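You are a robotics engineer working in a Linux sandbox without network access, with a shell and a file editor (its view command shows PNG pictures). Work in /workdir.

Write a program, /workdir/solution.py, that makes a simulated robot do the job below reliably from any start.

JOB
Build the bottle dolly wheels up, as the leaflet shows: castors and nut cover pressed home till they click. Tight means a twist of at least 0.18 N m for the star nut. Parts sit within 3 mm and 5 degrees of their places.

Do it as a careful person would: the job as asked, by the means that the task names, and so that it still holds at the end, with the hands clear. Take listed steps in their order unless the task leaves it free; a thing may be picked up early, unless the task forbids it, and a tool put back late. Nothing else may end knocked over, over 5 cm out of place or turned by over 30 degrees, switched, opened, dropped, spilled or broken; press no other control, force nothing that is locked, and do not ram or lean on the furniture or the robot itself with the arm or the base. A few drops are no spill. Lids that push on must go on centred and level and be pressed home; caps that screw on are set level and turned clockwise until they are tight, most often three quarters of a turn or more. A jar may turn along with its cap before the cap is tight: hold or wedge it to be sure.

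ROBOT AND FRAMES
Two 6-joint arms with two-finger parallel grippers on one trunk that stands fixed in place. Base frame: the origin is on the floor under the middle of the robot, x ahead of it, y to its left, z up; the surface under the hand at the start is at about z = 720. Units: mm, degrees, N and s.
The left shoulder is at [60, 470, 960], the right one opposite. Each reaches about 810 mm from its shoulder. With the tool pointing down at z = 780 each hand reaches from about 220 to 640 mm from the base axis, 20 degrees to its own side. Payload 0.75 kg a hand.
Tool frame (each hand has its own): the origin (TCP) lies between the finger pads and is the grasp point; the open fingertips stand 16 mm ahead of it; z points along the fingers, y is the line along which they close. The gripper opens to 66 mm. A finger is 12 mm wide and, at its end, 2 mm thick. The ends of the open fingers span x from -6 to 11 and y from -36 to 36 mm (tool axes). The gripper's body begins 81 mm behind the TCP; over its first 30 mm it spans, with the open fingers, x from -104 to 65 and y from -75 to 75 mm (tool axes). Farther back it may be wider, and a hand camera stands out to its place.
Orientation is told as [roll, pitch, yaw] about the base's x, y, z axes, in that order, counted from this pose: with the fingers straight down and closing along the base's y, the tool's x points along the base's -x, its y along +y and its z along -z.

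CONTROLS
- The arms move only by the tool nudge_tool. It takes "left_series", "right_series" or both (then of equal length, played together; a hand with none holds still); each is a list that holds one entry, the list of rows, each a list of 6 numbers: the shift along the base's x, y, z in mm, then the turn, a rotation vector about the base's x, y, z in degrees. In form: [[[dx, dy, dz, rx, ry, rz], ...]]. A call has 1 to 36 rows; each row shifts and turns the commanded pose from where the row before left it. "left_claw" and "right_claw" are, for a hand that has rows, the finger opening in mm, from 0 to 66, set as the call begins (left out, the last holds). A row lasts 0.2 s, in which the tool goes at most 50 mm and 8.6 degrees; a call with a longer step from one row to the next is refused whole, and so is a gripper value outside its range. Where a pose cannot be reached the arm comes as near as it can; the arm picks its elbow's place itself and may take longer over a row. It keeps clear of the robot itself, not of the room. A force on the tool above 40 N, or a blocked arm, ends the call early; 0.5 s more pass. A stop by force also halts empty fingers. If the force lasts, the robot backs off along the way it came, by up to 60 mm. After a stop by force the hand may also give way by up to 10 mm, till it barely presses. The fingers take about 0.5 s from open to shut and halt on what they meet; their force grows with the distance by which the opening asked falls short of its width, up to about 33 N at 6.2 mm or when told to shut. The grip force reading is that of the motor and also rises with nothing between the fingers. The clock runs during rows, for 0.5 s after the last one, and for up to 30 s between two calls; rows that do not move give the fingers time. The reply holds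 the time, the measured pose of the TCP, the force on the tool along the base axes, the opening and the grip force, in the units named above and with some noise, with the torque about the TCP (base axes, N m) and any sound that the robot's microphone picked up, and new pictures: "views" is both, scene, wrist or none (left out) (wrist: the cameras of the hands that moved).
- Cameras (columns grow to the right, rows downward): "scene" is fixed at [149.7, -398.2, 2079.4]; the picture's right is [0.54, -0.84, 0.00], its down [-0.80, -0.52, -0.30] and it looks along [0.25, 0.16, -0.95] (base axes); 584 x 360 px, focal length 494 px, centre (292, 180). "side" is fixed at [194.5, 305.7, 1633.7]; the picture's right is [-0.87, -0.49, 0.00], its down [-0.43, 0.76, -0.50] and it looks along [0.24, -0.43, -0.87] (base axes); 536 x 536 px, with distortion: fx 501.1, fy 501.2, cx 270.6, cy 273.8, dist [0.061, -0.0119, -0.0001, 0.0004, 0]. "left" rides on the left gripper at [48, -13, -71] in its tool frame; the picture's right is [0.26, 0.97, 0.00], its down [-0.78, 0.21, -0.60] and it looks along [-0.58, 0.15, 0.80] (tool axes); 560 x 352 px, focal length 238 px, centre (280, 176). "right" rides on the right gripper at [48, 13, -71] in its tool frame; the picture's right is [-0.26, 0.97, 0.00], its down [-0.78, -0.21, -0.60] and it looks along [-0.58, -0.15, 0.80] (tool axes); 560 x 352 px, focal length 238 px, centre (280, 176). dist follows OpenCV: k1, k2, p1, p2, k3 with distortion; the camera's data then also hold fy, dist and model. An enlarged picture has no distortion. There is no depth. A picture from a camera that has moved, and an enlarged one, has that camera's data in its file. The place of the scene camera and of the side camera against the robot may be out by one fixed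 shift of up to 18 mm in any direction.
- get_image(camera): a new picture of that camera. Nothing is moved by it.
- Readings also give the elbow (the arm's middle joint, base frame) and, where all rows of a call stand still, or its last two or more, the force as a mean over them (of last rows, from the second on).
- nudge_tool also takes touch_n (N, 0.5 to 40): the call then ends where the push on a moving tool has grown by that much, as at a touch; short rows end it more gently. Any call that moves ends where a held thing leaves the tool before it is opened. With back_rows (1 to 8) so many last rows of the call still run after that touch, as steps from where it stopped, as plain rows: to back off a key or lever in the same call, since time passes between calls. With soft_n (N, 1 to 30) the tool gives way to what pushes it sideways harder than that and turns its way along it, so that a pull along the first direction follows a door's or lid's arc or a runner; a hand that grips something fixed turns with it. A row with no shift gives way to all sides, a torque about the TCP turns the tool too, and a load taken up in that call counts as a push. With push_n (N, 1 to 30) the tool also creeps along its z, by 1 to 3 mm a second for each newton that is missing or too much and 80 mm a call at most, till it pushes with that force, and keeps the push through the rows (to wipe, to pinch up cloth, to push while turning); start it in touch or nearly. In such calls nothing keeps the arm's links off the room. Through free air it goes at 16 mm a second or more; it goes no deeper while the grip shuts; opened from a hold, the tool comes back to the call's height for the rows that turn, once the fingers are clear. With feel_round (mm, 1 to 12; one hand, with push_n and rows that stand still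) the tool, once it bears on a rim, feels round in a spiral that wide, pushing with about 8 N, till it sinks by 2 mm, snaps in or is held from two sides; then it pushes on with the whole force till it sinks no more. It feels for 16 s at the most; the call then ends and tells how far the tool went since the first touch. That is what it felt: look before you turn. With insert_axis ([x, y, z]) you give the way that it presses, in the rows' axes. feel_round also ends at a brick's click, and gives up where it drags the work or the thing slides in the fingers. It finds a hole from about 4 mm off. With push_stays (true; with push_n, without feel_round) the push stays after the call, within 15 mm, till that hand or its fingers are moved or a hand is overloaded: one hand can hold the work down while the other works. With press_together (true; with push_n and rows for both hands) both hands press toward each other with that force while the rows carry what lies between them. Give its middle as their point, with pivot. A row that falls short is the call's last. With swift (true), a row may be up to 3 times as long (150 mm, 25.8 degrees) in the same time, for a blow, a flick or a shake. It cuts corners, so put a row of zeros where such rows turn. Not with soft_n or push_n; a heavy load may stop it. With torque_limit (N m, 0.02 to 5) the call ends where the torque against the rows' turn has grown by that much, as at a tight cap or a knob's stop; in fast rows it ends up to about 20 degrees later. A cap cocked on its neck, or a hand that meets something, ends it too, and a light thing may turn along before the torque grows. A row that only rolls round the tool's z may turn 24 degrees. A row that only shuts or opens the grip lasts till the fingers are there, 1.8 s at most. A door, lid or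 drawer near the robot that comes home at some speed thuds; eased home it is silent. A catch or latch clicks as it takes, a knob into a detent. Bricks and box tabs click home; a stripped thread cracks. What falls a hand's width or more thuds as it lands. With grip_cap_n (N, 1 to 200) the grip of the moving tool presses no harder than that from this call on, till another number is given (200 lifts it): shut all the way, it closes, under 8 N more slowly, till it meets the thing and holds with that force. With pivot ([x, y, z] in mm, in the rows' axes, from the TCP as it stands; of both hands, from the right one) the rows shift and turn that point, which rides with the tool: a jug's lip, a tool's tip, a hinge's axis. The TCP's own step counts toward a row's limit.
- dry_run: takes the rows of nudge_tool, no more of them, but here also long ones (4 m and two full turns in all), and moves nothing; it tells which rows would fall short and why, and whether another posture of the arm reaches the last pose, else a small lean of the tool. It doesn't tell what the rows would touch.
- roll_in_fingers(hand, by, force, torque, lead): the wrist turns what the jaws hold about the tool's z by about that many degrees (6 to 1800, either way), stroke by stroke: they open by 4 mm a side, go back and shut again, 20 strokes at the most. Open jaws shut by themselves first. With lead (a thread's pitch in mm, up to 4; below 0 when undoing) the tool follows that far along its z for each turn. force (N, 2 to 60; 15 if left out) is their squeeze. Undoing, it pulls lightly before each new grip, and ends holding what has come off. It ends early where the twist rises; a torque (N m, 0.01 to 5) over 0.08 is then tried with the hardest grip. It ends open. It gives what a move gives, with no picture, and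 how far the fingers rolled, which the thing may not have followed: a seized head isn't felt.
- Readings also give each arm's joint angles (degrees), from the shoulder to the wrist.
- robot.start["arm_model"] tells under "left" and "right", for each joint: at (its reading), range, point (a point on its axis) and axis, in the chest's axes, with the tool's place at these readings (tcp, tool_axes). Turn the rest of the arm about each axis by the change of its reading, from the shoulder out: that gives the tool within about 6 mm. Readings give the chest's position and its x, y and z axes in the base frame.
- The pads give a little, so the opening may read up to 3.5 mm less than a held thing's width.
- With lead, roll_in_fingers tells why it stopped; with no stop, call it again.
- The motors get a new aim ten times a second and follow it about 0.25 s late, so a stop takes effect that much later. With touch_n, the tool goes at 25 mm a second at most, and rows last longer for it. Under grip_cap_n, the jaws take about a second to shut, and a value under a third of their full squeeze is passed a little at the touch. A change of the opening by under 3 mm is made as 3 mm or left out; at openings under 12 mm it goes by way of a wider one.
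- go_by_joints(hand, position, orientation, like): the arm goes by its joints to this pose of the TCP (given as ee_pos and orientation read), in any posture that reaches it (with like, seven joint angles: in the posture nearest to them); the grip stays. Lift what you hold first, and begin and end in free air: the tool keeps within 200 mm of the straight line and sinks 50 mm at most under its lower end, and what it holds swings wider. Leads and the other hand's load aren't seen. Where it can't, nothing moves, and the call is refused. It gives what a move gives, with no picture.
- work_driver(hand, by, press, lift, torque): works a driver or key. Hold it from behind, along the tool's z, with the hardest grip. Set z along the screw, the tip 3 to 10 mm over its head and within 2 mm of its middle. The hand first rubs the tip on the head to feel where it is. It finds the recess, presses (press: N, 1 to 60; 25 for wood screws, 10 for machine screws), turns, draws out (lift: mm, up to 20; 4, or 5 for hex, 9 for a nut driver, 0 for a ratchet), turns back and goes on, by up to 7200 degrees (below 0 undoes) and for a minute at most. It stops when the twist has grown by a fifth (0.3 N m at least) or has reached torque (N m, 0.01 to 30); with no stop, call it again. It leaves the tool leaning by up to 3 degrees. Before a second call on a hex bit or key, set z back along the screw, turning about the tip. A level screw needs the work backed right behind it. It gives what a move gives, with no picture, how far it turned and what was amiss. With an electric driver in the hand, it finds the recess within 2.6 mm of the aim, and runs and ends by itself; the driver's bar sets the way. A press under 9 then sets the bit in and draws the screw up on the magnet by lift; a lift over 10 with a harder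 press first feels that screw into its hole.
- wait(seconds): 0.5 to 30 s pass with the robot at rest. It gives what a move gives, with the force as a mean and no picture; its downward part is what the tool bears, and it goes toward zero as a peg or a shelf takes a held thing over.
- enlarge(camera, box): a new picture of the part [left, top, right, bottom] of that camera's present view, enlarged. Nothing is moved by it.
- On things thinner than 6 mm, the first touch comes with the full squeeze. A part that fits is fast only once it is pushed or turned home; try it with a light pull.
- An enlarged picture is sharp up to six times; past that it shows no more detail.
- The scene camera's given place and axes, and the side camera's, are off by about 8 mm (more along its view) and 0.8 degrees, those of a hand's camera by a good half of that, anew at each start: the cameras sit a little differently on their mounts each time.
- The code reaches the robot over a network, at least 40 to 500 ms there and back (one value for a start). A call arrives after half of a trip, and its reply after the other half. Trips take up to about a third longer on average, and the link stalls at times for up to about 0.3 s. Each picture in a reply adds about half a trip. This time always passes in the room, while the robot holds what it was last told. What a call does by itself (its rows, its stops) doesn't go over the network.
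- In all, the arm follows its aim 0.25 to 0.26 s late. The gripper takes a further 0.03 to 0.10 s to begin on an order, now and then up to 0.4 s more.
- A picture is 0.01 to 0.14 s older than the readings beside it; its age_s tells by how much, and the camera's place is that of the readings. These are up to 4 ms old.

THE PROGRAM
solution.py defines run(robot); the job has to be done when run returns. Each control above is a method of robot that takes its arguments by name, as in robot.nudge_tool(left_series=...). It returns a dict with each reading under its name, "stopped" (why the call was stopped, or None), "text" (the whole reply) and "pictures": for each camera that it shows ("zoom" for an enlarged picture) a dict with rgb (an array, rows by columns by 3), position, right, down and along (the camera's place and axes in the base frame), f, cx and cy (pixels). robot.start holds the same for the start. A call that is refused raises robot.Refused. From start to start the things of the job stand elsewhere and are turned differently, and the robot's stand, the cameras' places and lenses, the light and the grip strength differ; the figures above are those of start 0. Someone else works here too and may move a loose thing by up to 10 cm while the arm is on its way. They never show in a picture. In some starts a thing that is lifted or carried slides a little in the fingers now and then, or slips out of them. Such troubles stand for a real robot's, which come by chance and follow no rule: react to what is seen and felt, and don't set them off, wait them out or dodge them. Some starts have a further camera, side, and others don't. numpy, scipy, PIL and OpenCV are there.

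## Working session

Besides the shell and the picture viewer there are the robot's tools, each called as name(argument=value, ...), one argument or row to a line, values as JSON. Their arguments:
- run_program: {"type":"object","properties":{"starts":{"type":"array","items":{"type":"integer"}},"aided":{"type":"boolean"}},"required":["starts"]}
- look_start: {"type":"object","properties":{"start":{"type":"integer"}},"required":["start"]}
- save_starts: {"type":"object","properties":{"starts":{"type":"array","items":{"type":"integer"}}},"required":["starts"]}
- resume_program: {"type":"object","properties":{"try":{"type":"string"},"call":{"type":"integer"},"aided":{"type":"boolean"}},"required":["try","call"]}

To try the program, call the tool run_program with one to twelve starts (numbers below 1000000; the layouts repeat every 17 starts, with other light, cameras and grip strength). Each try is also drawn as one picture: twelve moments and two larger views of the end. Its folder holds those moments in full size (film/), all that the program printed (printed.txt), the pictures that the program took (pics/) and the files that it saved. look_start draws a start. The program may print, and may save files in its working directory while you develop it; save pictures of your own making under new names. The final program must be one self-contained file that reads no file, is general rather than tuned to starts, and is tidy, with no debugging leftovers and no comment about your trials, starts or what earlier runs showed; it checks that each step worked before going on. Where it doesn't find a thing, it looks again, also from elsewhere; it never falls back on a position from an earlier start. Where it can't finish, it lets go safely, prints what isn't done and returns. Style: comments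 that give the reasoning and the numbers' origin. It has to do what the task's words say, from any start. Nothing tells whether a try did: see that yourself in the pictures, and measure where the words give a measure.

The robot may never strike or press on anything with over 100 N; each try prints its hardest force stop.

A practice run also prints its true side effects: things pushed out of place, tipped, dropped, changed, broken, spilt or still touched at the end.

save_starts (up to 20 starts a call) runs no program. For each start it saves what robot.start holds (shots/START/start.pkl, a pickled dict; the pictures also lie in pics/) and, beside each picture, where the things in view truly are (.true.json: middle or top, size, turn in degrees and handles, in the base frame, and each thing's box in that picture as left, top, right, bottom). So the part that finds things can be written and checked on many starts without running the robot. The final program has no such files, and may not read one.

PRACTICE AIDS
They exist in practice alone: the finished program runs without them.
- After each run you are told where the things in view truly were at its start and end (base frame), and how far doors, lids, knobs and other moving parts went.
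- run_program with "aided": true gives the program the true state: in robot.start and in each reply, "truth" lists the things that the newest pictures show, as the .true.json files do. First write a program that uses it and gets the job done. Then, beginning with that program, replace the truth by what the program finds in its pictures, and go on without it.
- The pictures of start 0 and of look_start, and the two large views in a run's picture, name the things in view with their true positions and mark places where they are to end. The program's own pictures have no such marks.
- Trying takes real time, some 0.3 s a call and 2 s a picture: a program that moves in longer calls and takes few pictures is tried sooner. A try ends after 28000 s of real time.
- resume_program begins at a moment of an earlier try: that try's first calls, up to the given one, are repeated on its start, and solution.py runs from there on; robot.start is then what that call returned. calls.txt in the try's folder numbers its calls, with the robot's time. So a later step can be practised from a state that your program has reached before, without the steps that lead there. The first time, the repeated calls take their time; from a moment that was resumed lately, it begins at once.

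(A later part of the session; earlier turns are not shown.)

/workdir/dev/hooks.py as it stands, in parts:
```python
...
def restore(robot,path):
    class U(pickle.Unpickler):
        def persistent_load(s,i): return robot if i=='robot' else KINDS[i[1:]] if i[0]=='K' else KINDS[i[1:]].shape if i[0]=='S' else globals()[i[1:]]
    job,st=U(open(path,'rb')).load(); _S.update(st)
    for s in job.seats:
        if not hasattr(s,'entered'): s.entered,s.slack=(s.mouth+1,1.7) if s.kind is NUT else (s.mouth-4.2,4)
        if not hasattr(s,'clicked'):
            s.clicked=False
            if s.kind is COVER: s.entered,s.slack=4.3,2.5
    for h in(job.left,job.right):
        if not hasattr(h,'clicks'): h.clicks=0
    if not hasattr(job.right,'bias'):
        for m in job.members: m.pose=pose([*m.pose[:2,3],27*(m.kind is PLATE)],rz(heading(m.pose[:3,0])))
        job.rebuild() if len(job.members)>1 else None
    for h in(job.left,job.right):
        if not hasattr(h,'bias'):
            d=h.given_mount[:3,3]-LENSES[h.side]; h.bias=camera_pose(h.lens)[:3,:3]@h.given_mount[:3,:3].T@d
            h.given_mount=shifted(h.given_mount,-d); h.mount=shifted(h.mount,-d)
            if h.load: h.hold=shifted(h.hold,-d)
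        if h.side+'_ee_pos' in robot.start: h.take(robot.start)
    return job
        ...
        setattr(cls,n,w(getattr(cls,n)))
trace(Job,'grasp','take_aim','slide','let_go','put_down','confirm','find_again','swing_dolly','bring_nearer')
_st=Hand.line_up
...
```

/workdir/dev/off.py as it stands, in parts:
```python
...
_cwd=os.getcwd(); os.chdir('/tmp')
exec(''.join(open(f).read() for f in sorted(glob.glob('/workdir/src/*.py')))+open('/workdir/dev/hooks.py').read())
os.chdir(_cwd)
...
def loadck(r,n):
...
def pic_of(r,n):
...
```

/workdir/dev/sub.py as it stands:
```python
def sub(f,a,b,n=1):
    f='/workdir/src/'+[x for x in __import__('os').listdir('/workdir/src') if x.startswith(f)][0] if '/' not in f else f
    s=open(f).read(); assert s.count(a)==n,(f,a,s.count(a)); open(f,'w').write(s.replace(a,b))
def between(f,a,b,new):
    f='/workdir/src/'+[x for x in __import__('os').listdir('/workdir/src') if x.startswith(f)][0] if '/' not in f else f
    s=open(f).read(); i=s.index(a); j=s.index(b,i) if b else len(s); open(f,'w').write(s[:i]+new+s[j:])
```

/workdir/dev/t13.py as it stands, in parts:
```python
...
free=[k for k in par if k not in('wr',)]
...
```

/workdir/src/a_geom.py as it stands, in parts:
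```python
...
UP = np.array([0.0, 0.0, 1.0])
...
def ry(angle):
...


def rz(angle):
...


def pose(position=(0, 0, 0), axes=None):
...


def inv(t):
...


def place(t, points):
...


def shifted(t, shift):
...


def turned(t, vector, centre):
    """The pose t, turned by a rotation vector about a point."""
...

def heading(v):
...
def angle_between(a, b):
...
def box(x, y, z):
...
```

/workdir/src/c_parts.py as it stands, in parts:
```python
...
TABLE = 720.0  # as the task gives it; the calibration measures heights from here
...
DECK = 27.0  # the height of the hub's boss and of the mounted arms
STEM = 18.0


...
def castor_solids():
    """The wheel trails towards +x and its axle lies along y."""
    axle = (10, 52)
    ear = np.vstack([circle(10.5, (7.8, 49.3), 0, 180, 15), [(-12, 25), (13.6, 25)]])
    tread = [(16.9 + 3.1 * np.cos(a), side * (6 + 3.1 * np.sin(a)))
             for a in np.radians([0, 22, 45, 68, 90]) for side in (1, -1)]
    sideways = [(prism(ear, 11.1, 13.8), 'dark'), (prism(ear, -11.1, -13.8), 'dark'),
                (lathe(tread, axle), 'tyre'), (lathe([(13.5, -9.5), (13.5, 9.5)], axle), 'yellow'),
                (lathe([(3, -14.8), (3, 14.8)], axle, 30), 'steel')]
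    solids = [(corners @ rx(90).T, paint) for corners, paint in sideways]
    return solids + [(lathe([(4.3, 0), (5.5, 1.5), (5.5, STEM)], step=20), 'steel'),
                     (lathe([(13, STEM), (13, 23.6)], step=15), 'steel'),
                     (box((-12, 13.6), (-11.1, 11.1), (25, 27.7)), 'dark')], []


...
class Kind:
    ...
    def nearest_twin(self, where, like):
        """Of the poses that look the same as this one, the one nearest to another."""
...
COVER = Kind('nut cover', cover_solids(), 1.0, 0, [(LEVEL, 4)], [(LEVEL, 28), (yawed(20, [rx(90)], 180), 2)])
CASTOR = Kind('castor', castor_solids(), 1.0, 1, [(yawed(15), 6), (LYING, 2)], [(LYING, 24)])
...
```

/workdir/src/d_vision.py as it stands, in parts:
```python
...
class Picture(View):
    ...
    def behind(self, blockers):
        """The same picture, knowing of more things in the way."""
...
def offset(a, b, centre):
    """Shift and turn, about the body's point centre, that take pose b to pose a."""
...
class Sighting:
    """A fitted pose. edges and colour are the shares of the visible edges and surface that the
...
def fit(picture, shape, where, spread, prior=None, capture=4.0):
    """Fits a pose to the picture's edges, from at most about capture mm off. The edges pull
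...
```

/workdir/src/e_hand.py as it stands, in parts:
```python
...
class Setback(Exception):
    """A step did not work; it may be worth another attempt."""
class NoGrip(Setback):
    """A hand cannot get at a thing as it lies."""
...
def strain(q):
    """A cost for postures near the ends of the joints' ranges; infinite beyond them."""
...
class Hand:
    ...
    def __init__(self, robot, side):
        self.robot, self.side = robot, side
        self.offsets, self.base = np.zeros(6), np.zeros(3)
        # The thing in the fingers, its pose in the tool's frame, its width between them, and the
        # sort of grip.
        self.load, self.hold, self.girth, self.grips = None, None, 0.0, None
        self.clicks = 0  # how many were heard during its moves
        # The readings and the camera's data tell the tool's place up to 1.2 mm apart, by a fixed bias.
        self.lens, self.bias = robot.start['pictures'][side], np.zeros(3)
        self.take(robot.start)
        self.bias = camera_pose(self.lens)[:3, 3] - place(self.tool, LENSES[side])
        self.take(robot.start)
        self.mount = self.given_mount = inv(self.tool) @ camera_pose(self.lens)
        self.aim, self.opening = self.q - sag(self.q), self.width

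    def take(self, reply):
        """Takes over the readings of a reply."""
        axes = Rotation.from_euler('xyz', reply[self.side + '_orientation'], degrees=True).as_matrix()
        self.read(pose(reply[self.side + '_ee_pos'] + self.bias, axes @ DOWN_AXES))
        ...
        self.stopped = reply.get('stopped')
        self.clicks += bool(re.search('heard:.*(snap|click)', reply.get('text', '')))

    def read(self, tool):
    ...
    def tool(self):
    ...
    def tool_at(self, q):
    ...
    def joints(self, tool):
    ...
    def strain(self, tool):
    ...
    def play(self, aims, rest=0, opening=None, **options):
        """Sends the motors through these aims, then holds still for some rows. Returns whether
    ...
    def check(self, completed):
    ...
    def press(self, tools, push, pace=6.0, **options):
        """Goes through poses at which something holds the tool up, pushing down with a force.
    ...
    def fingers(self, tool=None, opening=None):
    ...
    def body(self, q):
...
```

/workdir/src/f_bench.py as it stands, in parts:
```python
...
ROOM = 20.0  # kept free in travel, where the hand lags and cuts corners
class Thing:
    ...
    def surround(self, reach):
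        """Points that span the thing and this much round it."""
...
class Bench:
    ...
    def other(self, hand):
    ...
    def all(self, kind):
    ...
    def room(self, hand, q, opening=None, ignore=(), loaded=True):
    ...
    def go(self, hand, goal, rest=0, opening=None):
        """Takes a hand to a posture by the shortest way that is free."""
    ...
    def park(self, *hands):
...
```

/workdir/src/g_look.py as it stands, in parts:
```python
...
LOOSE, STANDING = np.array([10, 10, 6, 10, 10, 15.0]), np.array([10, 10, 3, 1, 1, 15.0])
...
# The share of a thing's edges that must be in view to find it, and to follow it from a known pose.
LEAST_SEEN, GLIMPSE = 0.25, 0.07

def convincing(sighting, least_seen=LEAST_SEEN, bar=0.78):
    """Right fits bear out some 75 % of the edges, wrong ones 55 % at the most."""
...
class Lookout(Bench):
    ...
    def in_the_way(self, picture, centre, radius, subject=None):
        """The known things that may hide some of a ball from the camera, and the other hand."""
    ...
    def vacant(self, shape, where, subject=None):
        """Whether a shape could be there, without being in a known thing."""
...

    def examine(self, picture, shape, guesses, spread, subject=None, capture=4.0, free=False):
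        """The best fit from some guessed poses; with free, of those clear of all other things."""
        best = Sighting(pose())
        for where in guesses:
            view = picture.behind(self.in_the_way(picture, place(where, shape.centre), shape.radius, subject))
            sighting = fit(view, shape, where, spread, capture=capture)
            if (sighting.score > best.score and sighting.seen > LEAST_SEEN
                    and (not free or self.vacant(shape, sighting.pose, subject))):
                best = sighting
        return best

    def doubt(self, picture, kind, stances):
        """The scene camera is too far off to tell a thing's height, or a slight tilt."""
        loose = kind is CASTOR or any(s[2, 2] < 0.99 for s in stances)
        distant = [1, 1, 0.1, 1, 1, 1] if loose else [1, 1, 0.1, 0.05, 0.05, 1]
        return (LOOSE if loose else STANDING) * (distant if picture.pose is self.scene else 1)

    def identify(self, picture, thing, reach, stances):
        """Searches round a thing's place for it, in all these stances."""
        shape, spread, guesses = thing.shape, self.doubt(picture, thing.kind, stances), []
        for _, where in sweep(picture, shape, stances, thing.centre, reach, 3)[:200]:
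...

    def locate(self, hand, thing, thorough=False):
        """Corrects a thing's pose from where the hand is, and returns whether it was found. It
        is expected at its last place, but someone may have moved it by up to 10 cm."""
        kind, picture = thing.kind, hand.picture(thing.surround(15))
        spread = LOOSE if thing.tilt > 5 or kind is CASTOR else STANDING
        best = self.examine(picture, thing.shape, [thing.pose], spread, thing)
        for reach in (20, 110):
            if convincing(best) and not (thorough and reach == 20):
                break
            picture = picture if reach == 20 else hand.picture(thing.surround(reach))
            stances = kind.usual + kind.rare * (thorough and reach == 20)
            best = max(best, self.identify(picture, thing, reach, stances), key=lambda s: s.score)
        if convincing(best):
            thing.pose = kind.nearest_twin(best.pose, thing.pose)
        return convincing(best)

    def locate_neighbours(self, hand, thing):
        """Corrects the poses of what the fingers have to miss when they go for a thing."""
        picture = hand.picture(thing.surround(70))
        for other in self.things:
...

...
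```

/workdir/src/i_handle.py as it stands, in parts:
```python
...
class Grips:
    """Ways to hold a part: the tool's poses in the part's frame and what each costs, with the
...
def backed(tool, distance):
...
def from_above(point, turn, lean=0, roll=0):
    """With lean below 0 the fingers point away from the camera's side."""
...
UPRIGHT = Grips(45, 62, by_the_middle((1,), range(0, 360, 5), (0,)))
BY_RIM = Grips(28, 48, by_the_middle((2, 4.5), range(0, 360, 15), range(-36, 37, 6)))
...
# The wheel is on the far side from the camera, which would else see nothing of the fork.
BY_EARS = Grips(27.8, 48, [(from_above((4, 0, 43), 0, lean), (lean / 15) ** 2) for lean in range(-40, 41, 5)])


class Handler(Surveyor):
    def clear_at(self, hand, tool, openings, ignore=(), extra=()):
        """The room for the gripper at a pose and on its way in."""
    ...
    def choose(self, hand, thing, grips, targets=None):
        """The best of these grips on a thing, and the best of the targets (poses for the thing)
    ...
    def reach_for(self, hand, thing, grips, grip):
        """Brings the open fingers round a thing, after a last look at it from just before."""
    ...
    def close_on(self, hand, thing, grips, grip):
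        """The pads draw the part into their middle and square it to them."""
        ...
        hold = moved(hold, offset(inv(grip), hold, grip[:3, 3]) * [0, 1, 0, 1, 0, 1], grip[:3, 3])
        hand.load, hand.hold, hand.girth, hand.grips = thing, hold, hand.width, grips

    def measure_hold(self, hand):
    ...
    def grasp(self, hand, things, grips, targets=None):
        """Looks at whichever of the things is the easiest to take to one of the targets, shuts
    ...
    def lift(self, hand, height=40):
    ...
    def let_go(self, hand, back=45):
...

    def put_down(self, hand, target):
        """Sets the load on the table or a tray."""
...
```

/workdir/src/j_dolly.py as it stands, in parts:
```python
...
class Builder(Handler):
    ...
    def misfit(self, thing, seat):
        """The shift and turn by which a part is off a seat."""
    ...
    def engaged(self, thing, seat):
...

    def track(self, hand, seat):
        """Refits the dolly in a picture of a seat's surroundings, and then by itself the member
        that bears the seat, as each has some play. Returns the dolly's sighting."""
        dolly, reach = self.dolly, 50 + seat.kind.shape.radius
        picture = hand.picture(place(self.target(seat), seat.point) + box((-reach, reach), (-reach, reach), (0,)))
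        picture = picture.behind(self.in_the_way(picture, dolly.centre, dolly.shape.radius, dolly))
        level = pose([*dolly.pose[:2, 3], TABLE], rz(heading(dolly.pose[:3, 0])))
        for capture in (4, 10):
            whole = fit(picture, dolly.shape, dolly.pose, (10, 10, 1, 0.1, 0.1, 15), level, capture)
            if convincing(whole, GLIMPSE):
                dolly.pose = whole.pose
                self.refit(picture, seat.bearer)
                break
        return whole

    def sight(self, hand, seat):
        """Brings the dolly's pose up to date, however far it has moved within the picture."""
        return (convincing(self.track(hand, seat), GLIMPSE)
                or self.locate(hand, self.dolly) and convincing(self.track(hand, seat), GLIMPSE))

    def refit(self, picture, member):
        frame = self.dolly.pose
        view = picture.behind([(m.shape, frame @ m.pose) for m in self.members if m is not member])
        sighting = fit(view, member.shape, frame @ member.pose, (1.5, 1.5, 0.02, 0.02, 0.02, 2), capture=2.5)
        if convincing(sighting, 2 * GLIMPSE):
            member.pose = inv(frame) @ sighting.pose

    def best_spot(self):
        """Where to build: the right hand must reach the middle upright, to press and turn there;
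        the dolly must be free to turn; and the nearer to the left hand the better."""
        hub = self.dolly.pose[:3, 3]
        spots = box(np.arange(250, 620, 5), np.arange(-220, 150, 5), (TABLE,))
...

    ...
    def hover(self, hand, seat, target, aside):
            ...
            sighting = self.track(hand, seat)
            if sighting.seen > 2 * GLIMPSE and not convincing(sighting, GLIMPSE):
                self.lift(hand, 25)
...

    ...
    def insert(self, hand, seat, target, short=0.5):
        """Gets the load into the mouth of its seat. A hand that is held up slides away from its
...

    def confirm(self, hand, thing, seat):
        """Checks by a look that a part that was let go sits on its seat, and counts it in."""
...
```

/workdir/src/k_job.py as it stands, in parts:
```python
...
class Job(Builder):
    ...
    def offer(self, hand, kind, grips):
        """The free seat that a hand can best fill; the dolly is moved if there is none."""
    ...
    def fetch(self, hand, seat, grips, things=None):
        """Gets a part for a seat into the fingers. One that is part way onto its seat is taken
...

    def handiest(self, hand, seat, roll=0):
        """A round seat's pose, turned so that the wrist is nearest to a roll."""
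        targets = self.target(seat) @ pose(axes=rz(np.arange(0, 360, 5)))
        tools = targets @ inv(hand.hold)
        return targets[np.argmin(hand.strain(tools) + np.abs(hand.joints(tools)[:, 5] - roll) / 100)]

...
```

View /workdir/view/a.png

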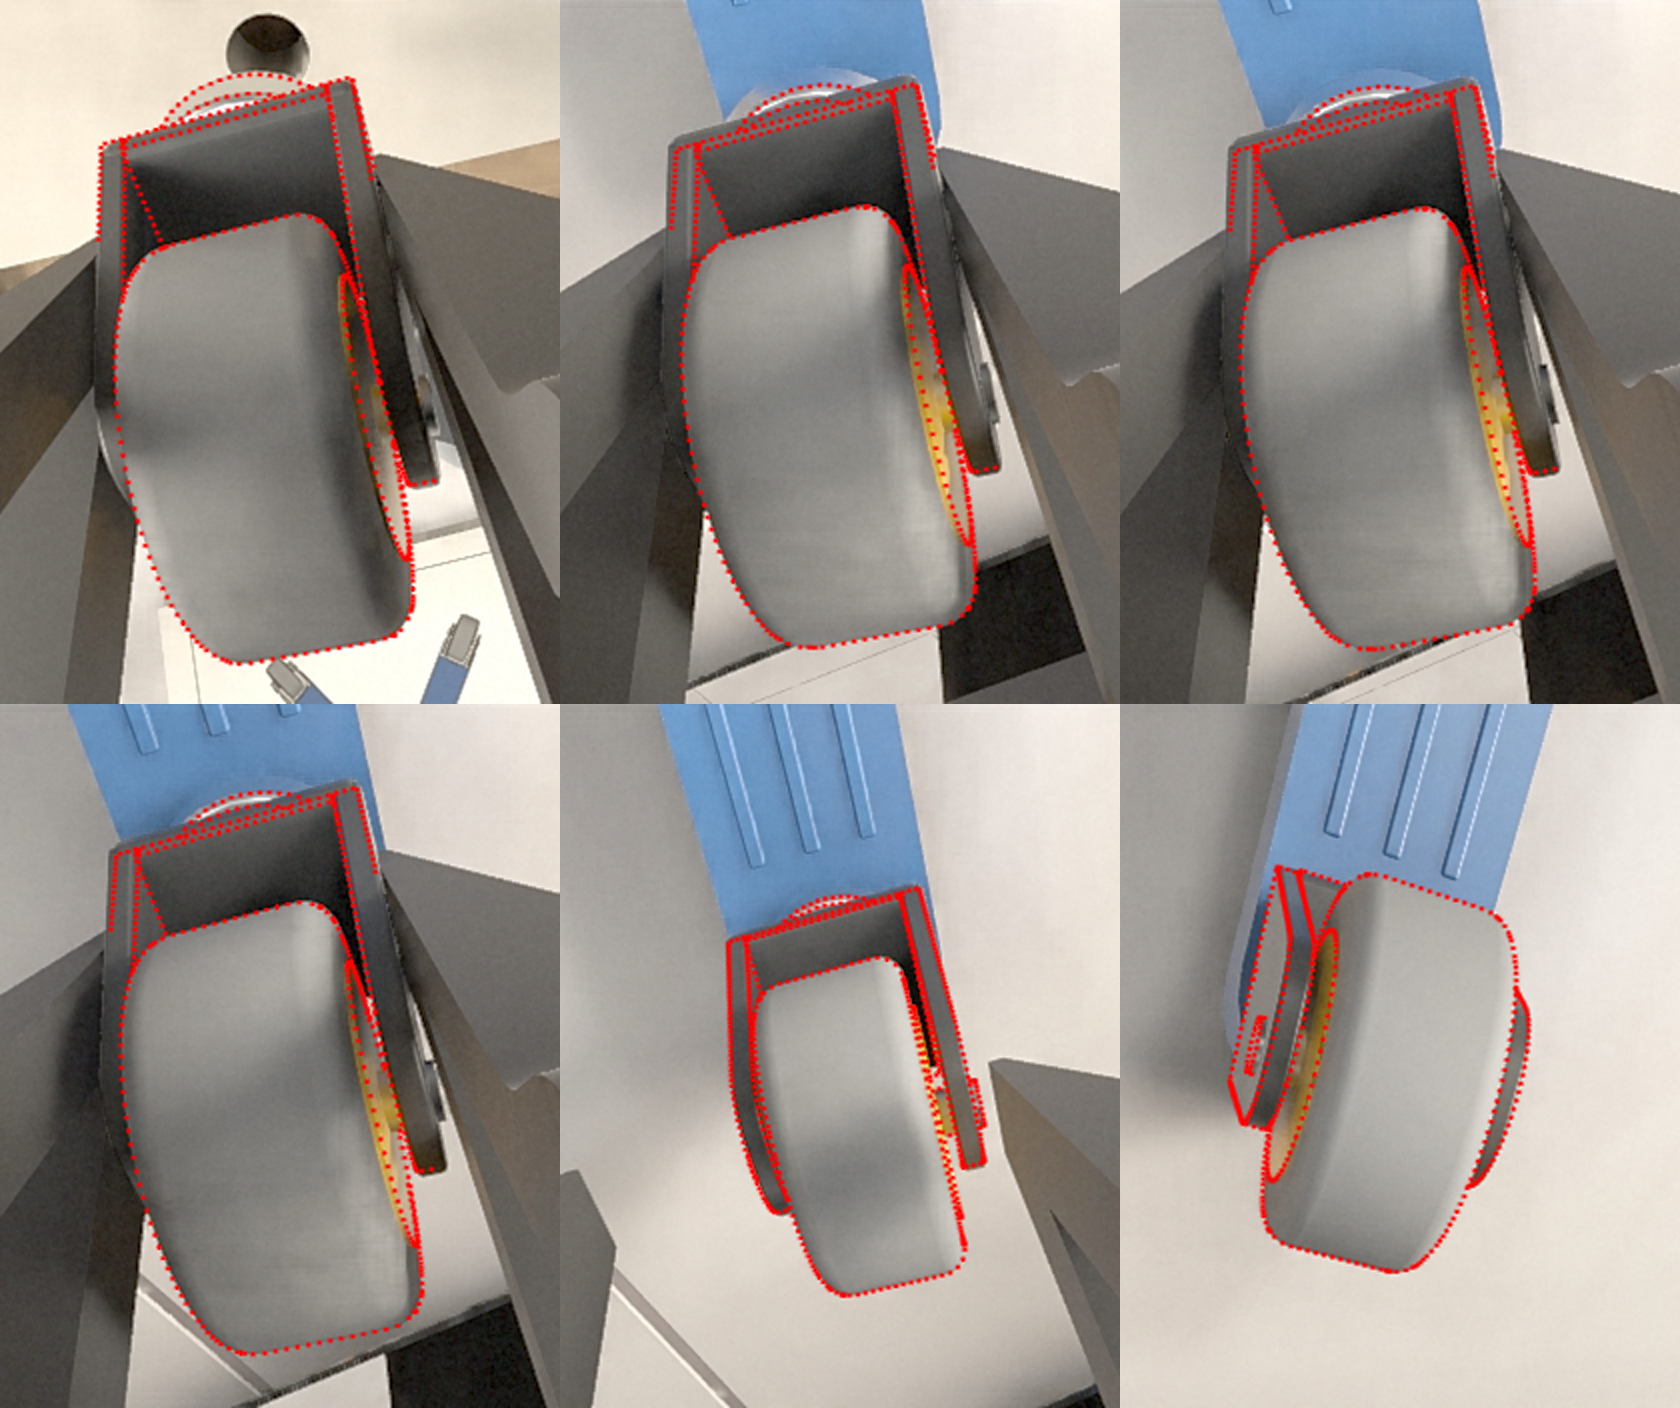

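```bash
cd /workdir; cat > dev/t12.py <<'E'
exec(open('/workdir/dev/off.py').read())
h=loadck('035_start6',673).right; G=inv(BY_EARS.tools[8]); axle=np.array([10,0,52.])
for n in (673,676,686,692,769,780,786,667):
    p=pic_of('035_start6',n); tool=p.pose@inv(h.mount)
    T=tool@G if 670<n<785 else pose([269.8,-30.8,731],rz(162)) if n>700 else pose([449,-384,727.6])
    T0=fit(p,CASTOR.shape,T,(3,3,3,4,4,4)).pose; row=[]
    base=offset(inv(T)@T0,pose(),axle)[4]
    for a in np.arange(-6,7.,1.5):
        g=T0@turned(pose(),[0,a-base,0],axle)
        s=fit(p,CASTOR.shape,g,(3,3,3,4,4,4),capture=0.1); row.append('%5.1f:%.2f'%(offset(inv(T)@s.pose,pose(),axle)[4],s.edges))
    print(n,'%.1f'%base,*row)
E
python3 dev/t12.py
```

```text
673 1.5  -6.1:0.74  -5.6:0.73  -2.8:0.72  -2.7:0.71   1.5:0.80   1.6:0.80   1.6:0.80   4.5:0.70   4.5:0.69
676 -2.7  -5.3:0.74  -5.2:0.73  -2.7:0.75  -2.7:0.76   1.4:0.78   1.4:0.78   1.5:0.78   4.6:0.70   4.8:0.69
686 -2.7  -5.2:0.67  -5.1:0.67  -2.8:0.68  -2.8:0.69   1.7:0.75   1.7:0.75   1.7:0.75   5.0:0.65   5.1:0.65
692 -2.7  -5.2:0.76  -5.2:0.76  -2.8:0.77  -2.7:0.77   1.4:0.79   1.5:0.79   1.6:0.80   4.9:0.70   5.1:0.70
769 -2.6  -5.4:0.74  -5.1:0.73  -2.6:0.76  -2.5:0.76   1.6:0.80   1.6:0.80   1.6:0.80   5.0:0.69   5.0:0.69
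780 -5.3  -5.5:0.77  -5.5:0.77  -2.0:0.81  -1.9:0.81  -1.9:0.81   1.0:0.72   1.0:0.72   4.1:0.66   4.5:0.65
786 -3.0  -5.2:0.77  -5.2:0.78  -3.1:0.78  -1.3:0.78  -1.2:0.77  -0.8:0.75   1.8:0.70   3.1:0.68   5.1:0.65
667 -0.0  -6.3:0.77  -5.7:0.76  -1.6:0.78  -0.4:0.80  -0.0:0.81   0.0:0.81   3.1:0.73   3.2:0.73   3.8:0.71
```

```bash
cd /workdir
python3 - <<'E'
exec(open('/workdir/dev/sub.py').read())
sub('c_','STEM = 18.0\n','STEM, AXLE = 18.0, np.array([10.0, 0.0, 52.0])  # of a castor\n')
sub('c_','    axle = (10, 52)\n','    axle = AXLE[::2]\n')
between('g_','    def examine(self','    def doubt','''    def examine(self, picture, shape, guesses, spread, subject=None, capture=4.0, free=False):
        """The best fit from some guessed poses; with free, of those clear of all other things."""
        def best_of(starts, capture, best):
            for where in starts:
                view = picture.behind(self.in_the_way(picture, place(where, shape.centre), shape.radius, subject))
                sighting = fit(view, shape, where, spread, capture=capture)
                if (sighting.score > best.score and sighting.seen > LEAST_SEEN
                        and (not free or self.vacant(shape, sighting.pose, subject))):
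                    best = sighting
            return best

        found = best_of(guesses, capture, Sighting(pose()))
        if shape is CASTOR.shape and found.edges > 0.55:
            # Seen from behind, only a few close and parallel edges tell a castor's turn about its
            # axle. The fit may have caught the wrong ones, which puts it off by steps of 3 degrees.
            turns = [found.pose @ turned(pose(), (0, turn, 0), AXLE) for turn in (-7, -3.5, 3.5, 7)]
            found = best_of(turns, 0, found)
        return found

''')
between('g_','    def locate(self','    def locate_neighbours','''    def locate(self, hand, thing, thorough=False):
        """Corrects a thing's pose from where the hand is, and returns whether it was found. It
        is expected at its last place, but someone may have moved it by up to 10 cm."""
        kind, picture = thing.kind, hand.picture(thing.surround(15))
        spread = LOOSE if thing.tilt > 5 or kind is CASTOR else STANDING
        best = self.examine(picture, thing.shape, [thing.pose], spread, thing)
        for reach in (20, 110):
            if convincing(best) and not (thorough and reach == 20):
                break
            picture = picture if reach == 20 else hand.picture(thing.surround(reach))
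            stances = kind.usual + kind.rare * (thorough and reach == 20)
            stances = [thing.pose] if thing is self.other(hand).load else stances
            best = max(best, self.identify(picture, thing, reach, stances), key=lambda s: s.score)
        if convincing(best):
            thing.pose = kind.nearest_twin(best.pose, thing.pose)
        return convincing(best)

''')
sub('g_','LEAST_SEEN, GLIMPSE = 0.25, 0.07','LEAST_SEEN, GLIMPSE = 0.25, 0.02')
between('j_','    def track(self','    def best_spot','''    def track(self, hand, seat):
        """Refits the dolly in a picture of a seat's surroundings, and then by itself the member
        that bears the seat, as each has some play. Returns the dolly's sighting. The end of one
        arm is enough to follow a dolly that has stayed put, but not one that has turned."""
        dolly, reach = self.dolly, 50 + seat.kind.shape.radius
        picture = hand.picture(place(self.target(seat), seat.point) + box((-reach, reach), (-reach, reach), (0,)))
        picture = picture.behind(self.in_the_way(picture, dolly.centre, dolly.shape.radius, dolly))
        level = pose([*dolly.pose[:2, 3], TABLE], rz(heading(dolly.pose[:3, 0])))
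        whole = fit(picture, dolly.shape, dolly.pose, (3, 3, 1, 0.1, 0.1, 0.4), level)
        for capture in (4, 10):
            if whole.edges < 0.7 and whole.seen > 2 * GLIMPSE:
                whole = max(whole, fit(picture, dolly.shape, dolly.pose, (10, 10, 1, 0.1, 0.1, 15), level, capture),
                            key=lambda sighting: sighting.score)
        if convincing(whole, GLIMPSE):
            dolly.pose = whole.pose
            self.refit(picture, seat.bearer)
        return whole

    def sight(self, hand, seat):
        """Brings the dolly's pose up to date, however far it has moved within the picture."""
        return (convincing(self.track(hand, seat), GLIMPSE)
                or self.locate(hand, self.dolly) and convincing(self.track(hand, seat), GLIMPSE))

    def refit(self, picture, member):
        frame = self.dolly.pose
        view = picture.behind([(m.shape, frame @ m.pose) for m in self.members if m is not member])
        sighting = fit(view, member.shape, frame @ member.pose, (1.5, 1.5, 0.02, 0.02, 0.02, 1), capture=2.5)
        if convincing(sighting):
            member.pose = inv(frame) @ sighting.pose

''')
sub('j_',"if sighting.seen > 2 * GLIMPSE and not convincing(sighting, GLIMPSE):","if sighting.seen > 0.14 and not convincing(sighting, GLIMPSE):")
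sub('e_',"        self.clicks = 0  # how many were heard during its moves\n","        self.clicked = False  # whether a click was heard since the fingers shut\n")
sub('e_',"self.clicks += bool(","self.clicked |= bool(")
sub('i_',"        hand.load, hand.hold, hand.girth, hand.grips = thing, hold, hand.width, grips\n","        hand.load, hand.hold, hand.girth, hand.grips, hand.clicked = thing, hold, hand.width, grips, False\n")
sub('i_',"for lean in range(-40, 41, 5)])\n\n\nclass Handler","""for lean in range(-25, 26, 5)])
BY_STEM = Grips(11, 32, [(pose((0, 0, 5), rz(around) @ ry(90)) @ backed(from_above((0, 0, 0), turn, lean), short),
                          (lean / 20) ** 2 + (short - 5) / 5)
                         for around in range(0, 360, 10) for turn in (0, 180) for lean in range(-30, 31, 15)
                         for short in (5, 9)])


class Handler""")
sub('i_','''    def put_down(self''','''    def meeting(self, giver, taker, grips):
        """Where the giver should hold its load, and by which of the grips the taker should get it
        there. Both hands point down as far as they can, and keep low in case it falls."""
        turns = Rotation.random(4000, random_state=0).as_matrix()
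        easy = np.argsort(grips.costs)[:3]
        pointing = np.array([inv(giver.hold)[:3, 2], grips.tools[easy[0], :3, 2]])
        turns = turns[((turns @ pointing.T)[:, 2] < -0.35).all(1)]
        places = box(range(270, 480, 50), range(-160, 161, 40), range(810, 980, 40))
        poses = pose(places[:, None], turns).reshape(-1, 4, 4)
        tools = poses @ inv(giver.hold)
        costs = giver.strain(tools) + giver.strain(backed(tools, 45)) + (poses[:, 2, 3] - TABLE) / 120
        poses, tools, costs = (column[np.isfinite(costs)] for column in (poses, tools, costs))
        takes = poses[:, None] @ grips.tools[easy]
        costs = costs[:, None] + grips.costs[easy] + taker.strain(takes) + taker.strain(backed(takes, 70))
        for k, j in zip(*np.unravel_index(np.argsort(costs, None)[:min(200, np.isfinite(costs).sum())], costs.shape)):
            q, after = giver.joints(tools[k]), giver.body(giver.joints(tools[k])) + giver.fingers(tools[k])
            if (self.room(giver, q) >= ROOM and self.room(taker, taker.joints(takes[k, j]), grips.opening) >= ROOM
                    and self.clear_at(taker, takes[k, j], [grips.opening, grips.girth], [giver.load], after) > 2):
                return q, grips.tools[easy[j]]
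        raise Setback('the hands cannot meet')

    def hand_over(self, giver, grips):
        taker, thing = self.other(giver), giver.load
        self.park(taker)
        posture, grip = self.meeting(giver, taker, grips)
        self.go(giver, posture, 2)
        # The arms may disagree by some mm up here, so the taker goes by its own looks.
        self.go(taker, taker.joints(backed(thing.pose @ grip, 75)), 2, grips.opening)
        if not self.locate(taker, thing):
            giver.grip(0)
            giver.check(True)
            raise Setback(f'the {thing.kind.name} is not to be seen in the {giver.side} hand')
        self.reach_for(taker, thing, grips, grip)
        self.close_on(taker, thing, grips, grip)
        giver.load = None
        self.let_go(giver)
        self.park(giver)

    def put_down(self''')
sub('j_','''    def confirm(self''','''    def bear_on(self, hand, seat, grip):
        """With the tool at this pose in its frame, presses a part down ever harder till it clicks,
        or till the fingers have slid past it. About three quarters of the push arrive."""
        for push in range(16, 53, 6):
            part = hand.tool @ inv(grip)
            target = self.target(seat, part)
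            height = offset(part, target, seat.point)[2]
            if hand.clicked or height < -2 or not hand.press([shifted(target, height * UP) @ grip], push):
                break
        seat.clicked = hand.clicked

    def confirm(self''')
sub('k_','''    def handiest(self''','''    def snap_in(self, hand, seat, grips, things=None):
        """Puts a part on its seat and presses it home."""
        if not seat.clicked:
            self.fetch(hand, seat, grips, things)
            self.insert(hand, seat, self.handiest(hand, seat))
            self.bear_on(hand, seat, inv(hand.hold))
            self.let_go(hand)
        part = min(self.all(seat.kind), key=lambda thing: np.linalg.norm(self.misfit(thing, seat)[:3]))
        if not seat.clicked:
            raise Setback(f'the {part.kind.name} does not click')
        self.confirm(hand, part, seat)

    def fit_cover(self):
        self.snap_in(self.right, self.offer(self.right, COVER, UPRIGHT), BY_RIM)

    def next_castor(self):
        """The castor that is the least trouble, the hand that picks it up, and its grips. One that
        lies can only be taken by its stem, and must then be passed to the other hand."""
        options = []
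        for hand, castor in itertools.product((self.left, self.right), self.all(CASTOR)):
            begun = [seat for seat in self.free(CASTOR) if self.engaged(castor, seat)]
            for grips, fitter, trouble in ((BY_EARS, hand, 0), (BY_STEM, self.other(hand), 6)):
                choice = self.choose(hand, castor, grips)
                if choice:
                    effort = min(self.effort(fitter, seat, BY_EARS, self.dolly.pose) for seat in self.free(CASTOR))
                    options.append((choice[0] + trouble + 8 * (effort >= 2) - 100 * len(begun), castor, hand, grips))
        if not options:
            raise NoGrip('no castor can be gripped as it lies')
        return min(options, key=lambda option: option[0])[1:]

    def fit_castor(self):
        holder = next((hand for hand in (self.left, self.right) if hand.load), None)
        castor, hand, grips = (holder.load, holder, holder.grips) if holder else self.next_castor()
        fitter = hand if grips is BY_EARS else self.other(hand)
        seat = self.offer(fitter, CASTOR, BY_EARS)
        if grips is BY_STEM:
            if not hand.load:
                self.park(fitter)
                self.grasp(hand, [castor], BY_STEM)
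                self.lift(hand)
            self.hand_over(hand, BY_EARS)
        self.snap_in(fitter, seat, BY_EARS, [castor])

    def handiest(self''')
sub('k_','''        """A round seat's pose, turned so that the wrist is nearest to a roll."""
        targets = self.target(seat) @ pose(axes=rz(np.arange(0, 360, 5)))
''','''        """A seat's pose; for a round part, turned so that the wrist is nearest to a roll."""
        targets = self.target(seat) @ pose(axes=rz((0,) if seat.kind.repeats == 1 else np.arange(0, 360, 5)))
''')
s=open('/workdir/dev/hooks.py').read()
s=s.replace("if not hasattr(h,'clicks'): h.clicks=0","if not hasattr(h,'clicked'): h.clicked=False")
s=s.replace("'bring_nearer')","'bring_nearer','hand_over','bear_on')")
open('/workdir/dev/hooks.py','w').write(s)
E
cat > dev/t12.py <<'E'
exec(open('/workdir/dev/off.py').read())
b=loadck('034_start6',662); h=b.right
for c in b.all(CASTOR):
    t=time.time(); ch=b.choose(h,c,BY_STEM); e=b.choose(h,c,BY_EARS); print(c.centre,round(c.tilt),'ears',e and round(e[0],2),'stem',ch and round(ch[0],2),'%.1fs'%(time.time()-t))
    if ch and c.tilt>40:
        print(ch[1][:3]); h.load,h.hold,h.width=c,inv(ch[1]),11; t=time.time(); q,g=b.meeting(h,b.left,BY_EARS); T=h.tool_at(q)@h.hold
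        print('meet',q,b.left.joints(T@g),T[:3,3],T[:3,2],time.time()-t); h.load=None
c=b.all(CASTOR)[0]
for turn in (0,180):
  for lean in (-30,0,30):
    for around in (0,90,180,270):
        g=pose((0,0,5),rz(around)@ry(90))@backed(from_above((0,0,0),turn,lean),5); h.load,h.hold,h.width=c,inv(g),11
        try:
            q,g2=b.meeting(h,b.left,BY_EARS); T=h.tool_at(q)@h.hold; ql=b.left.joints(T@g2)
            print(turn,lean,around,'angle %.0f'%angle_between(g[:3,2],g2[:3,2]),T[:3,3],q.round(0),ql.round(0),'%.2f %.2f'%(strain(q),strain(ql)))
        except Setback: print(turn,lean,around,'none')
E
python3 dev/t12.py
```

```text
[ 523.78 -265.64  743.46] 74 ears None stem 4.09 1.8s
[[ 0.24  0.34  0.91 -8.17]
 [ 0.09 -0.94  0.33 -2.97]
 [ 0.97  0.   -0.26  7.33]]
meet [37.99 38.89 96.24 47.69 76.99 43.11] [-76.13  50.17  54.01  17.84  63.59 141.65] [ 270. -120.  810.] [-0.35  0.17  0.92] 0.43488168716430664
[ 389.85 -290.95  761.85] 1 ears 0.18 stem None 2.0s
[ 527.11 -373.91  739.06] 85 ears None stem 6.14 1.5s
[[-0.    1.    0.   -0.  ]
 [-0.5  -0.    0.87 -7.79]
 [ 0.87  0.    0.5   0.5 ]]
meet [38.54 46.75 84.72 82.72 46.12 81.43] [-31.01  47.37  85.46 -85.63  58.83  17.23] [420.  -0. 810.] [0.17 0.88 0.43] 0.2812201976776123
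[ 459.53 -383.81  761.95] 1 ears 0.15 stem None 1.5s
[ 389.78 -352.73  761.84] 1 ears 0.2 stem None 1.9s
0 -30 0 none
0 -30 90 none
0 -30 180 none
0 -30 270 none
0 0 0 angle 90 [270. -40. 810.] [ 51.  32. 102.  53.  44. 114.] [ -48.   36.  107. -100.   49.  111.] 0.00 0.00
0 0 90 angle 90 [470.  -0. 810.] [  63.   52.   77.  -86.   45. -120.] [-29.  51.  79. -86.  58. -92.] 0.00 0.00
0 0 180 angle 90 [320.  40. 810.] [ 49.  48.  74.  56.  56. 119.] [-35.  34. 108. -82.  56. -83.] 0.00 0.00
0 0 270 angle 90 [370. 120. 810.] [  65.   54.   57.  -14.   36. -153.] [-23.  44.  84. -56.  81.  38.] 0.00 0.00
0 30 0 angle 120 [470.  -0. 810.] [37. 53. 68. 64. 49. 76.] [ -33.   44.   97. -117.   45.  144.] 0.00 0.00
0 30 90 angle 120 [420.   0. 810.] [38. 52. 72. 66. 56. 94.] [ -33.   44.   98. -106.   54. -150.] 0.00 0.00
0 30 180 angle 120 [270.   0. 810.] [ 50.  38. 109. 104.  47.  60.] [ -46.   31.  121. -116.   47.  -52.] 0.00 0.00
0 30 270 angle 120 [320.  80. 810.] [54. 46. 88. 95. 35. 79.] [-29.  33. 119. -96.  60.  40.] 0.00 0.00
180 -30 0 angle 120 [370. 120. 810.] [ 51.  57.  66.  86.  41. -84.] [-20.  35. 109. -80.  65. 113.] 0.00 0.00
180 -30 90 angle 120 [420.  80. 810.] [  45.   56.   71.   95.   43. -118.] [ -28.   31.  109.  -88.   43. -145.] 0.00 0.00
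180 -30 180 angle 120 [270. -40. 810.] [  45.   36.  115.  102.   52. -123.] [ -51.   33.  114. -116.   43.  -59.] 0.00 0.00
180 -30 270 angle 120 [370.  80. 810.] [ 73.  51.  76. -81.  39.  89.] [-25.  55.  71. -64.  91.  60.] 0.00 0.00
180 0 0 angle 90 [270.  80. 810.] [ 59.  47.  72.  43.  49. -44.] [-33.  28. 126. -96.  57. 123.] 0.00 0.00
180 0 90 angle 90 [420.  40. 810.] [ 68.  50.  79. -87.  42.  62.] [ -29.   39.  104. -100.   52.  -78.] 0.00 0.00
180 0 180 angle 90 [420.  80. 810.] [ 45.  56.  68.  86.  43. -81.] [ -30.   50.   61.  -40.   84. -110.] 0.00 0.00
180 0 270 angle 90 [470.   0. 810.] [ 44.  51.  60.  24.  49. -69.] [ -35.   42.   97. -115.   38.   55.] 0.00 0.00
180 30 0 none
180 30 90 none
180 30 180 none
180 30 270 none
```

```bash
cd /workdir; ls; wc -l src/*.py dev/*.py
```

```text
cams.pkl
dev
pics
runs
shots
solution.py
src
start0
view
   122 src/a_geom.py
   141 src/b_shape.py
   137 src/c_parts.py
   246 src/d_vision.py
   268 src/e_hand.py
   106 src/f_bench.py
   199 src/g_look.py
   114 src/h_calibrate.py
   206 src/i_handle.py
   206 src/j_dolly.py
   282 src/k_job.py
    29 dev/base0.py
     4 dev/build.py
    63 dev/ex1.py
   117 dev/fit0.py
     8 dev/fits.py
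   136 dev/hooks.py
    41 dev/kin0.py
     9 dev/logmont.py
    22 dev/m1.py
    14 dev/m2.py
     8 dev/m3.py
    30 dev/m4.py
    18 dev/m5.py
    13 dev/m6.py
    13 dev/m7.py
    15 dev/m8.py
    15 dev/m9.py
    14 dev/mont.py
    31 dev/off.py
    20 dev/plan.py
     6 dev/sub.py
    18 dev/t1.py
     8 dev/t10.py
     8 dev/t11.py
    16 dev/t12.py
    56 dev/t13.py
    11 dev/t2.py
    29 dev/t3.py
     8 dev/t4.py
    16 dev/t5.py
    28 dev/t6.py
     9 dev/t7.py
    32 dev/t9.py
    46 dev/v0.py
  2938 total
```

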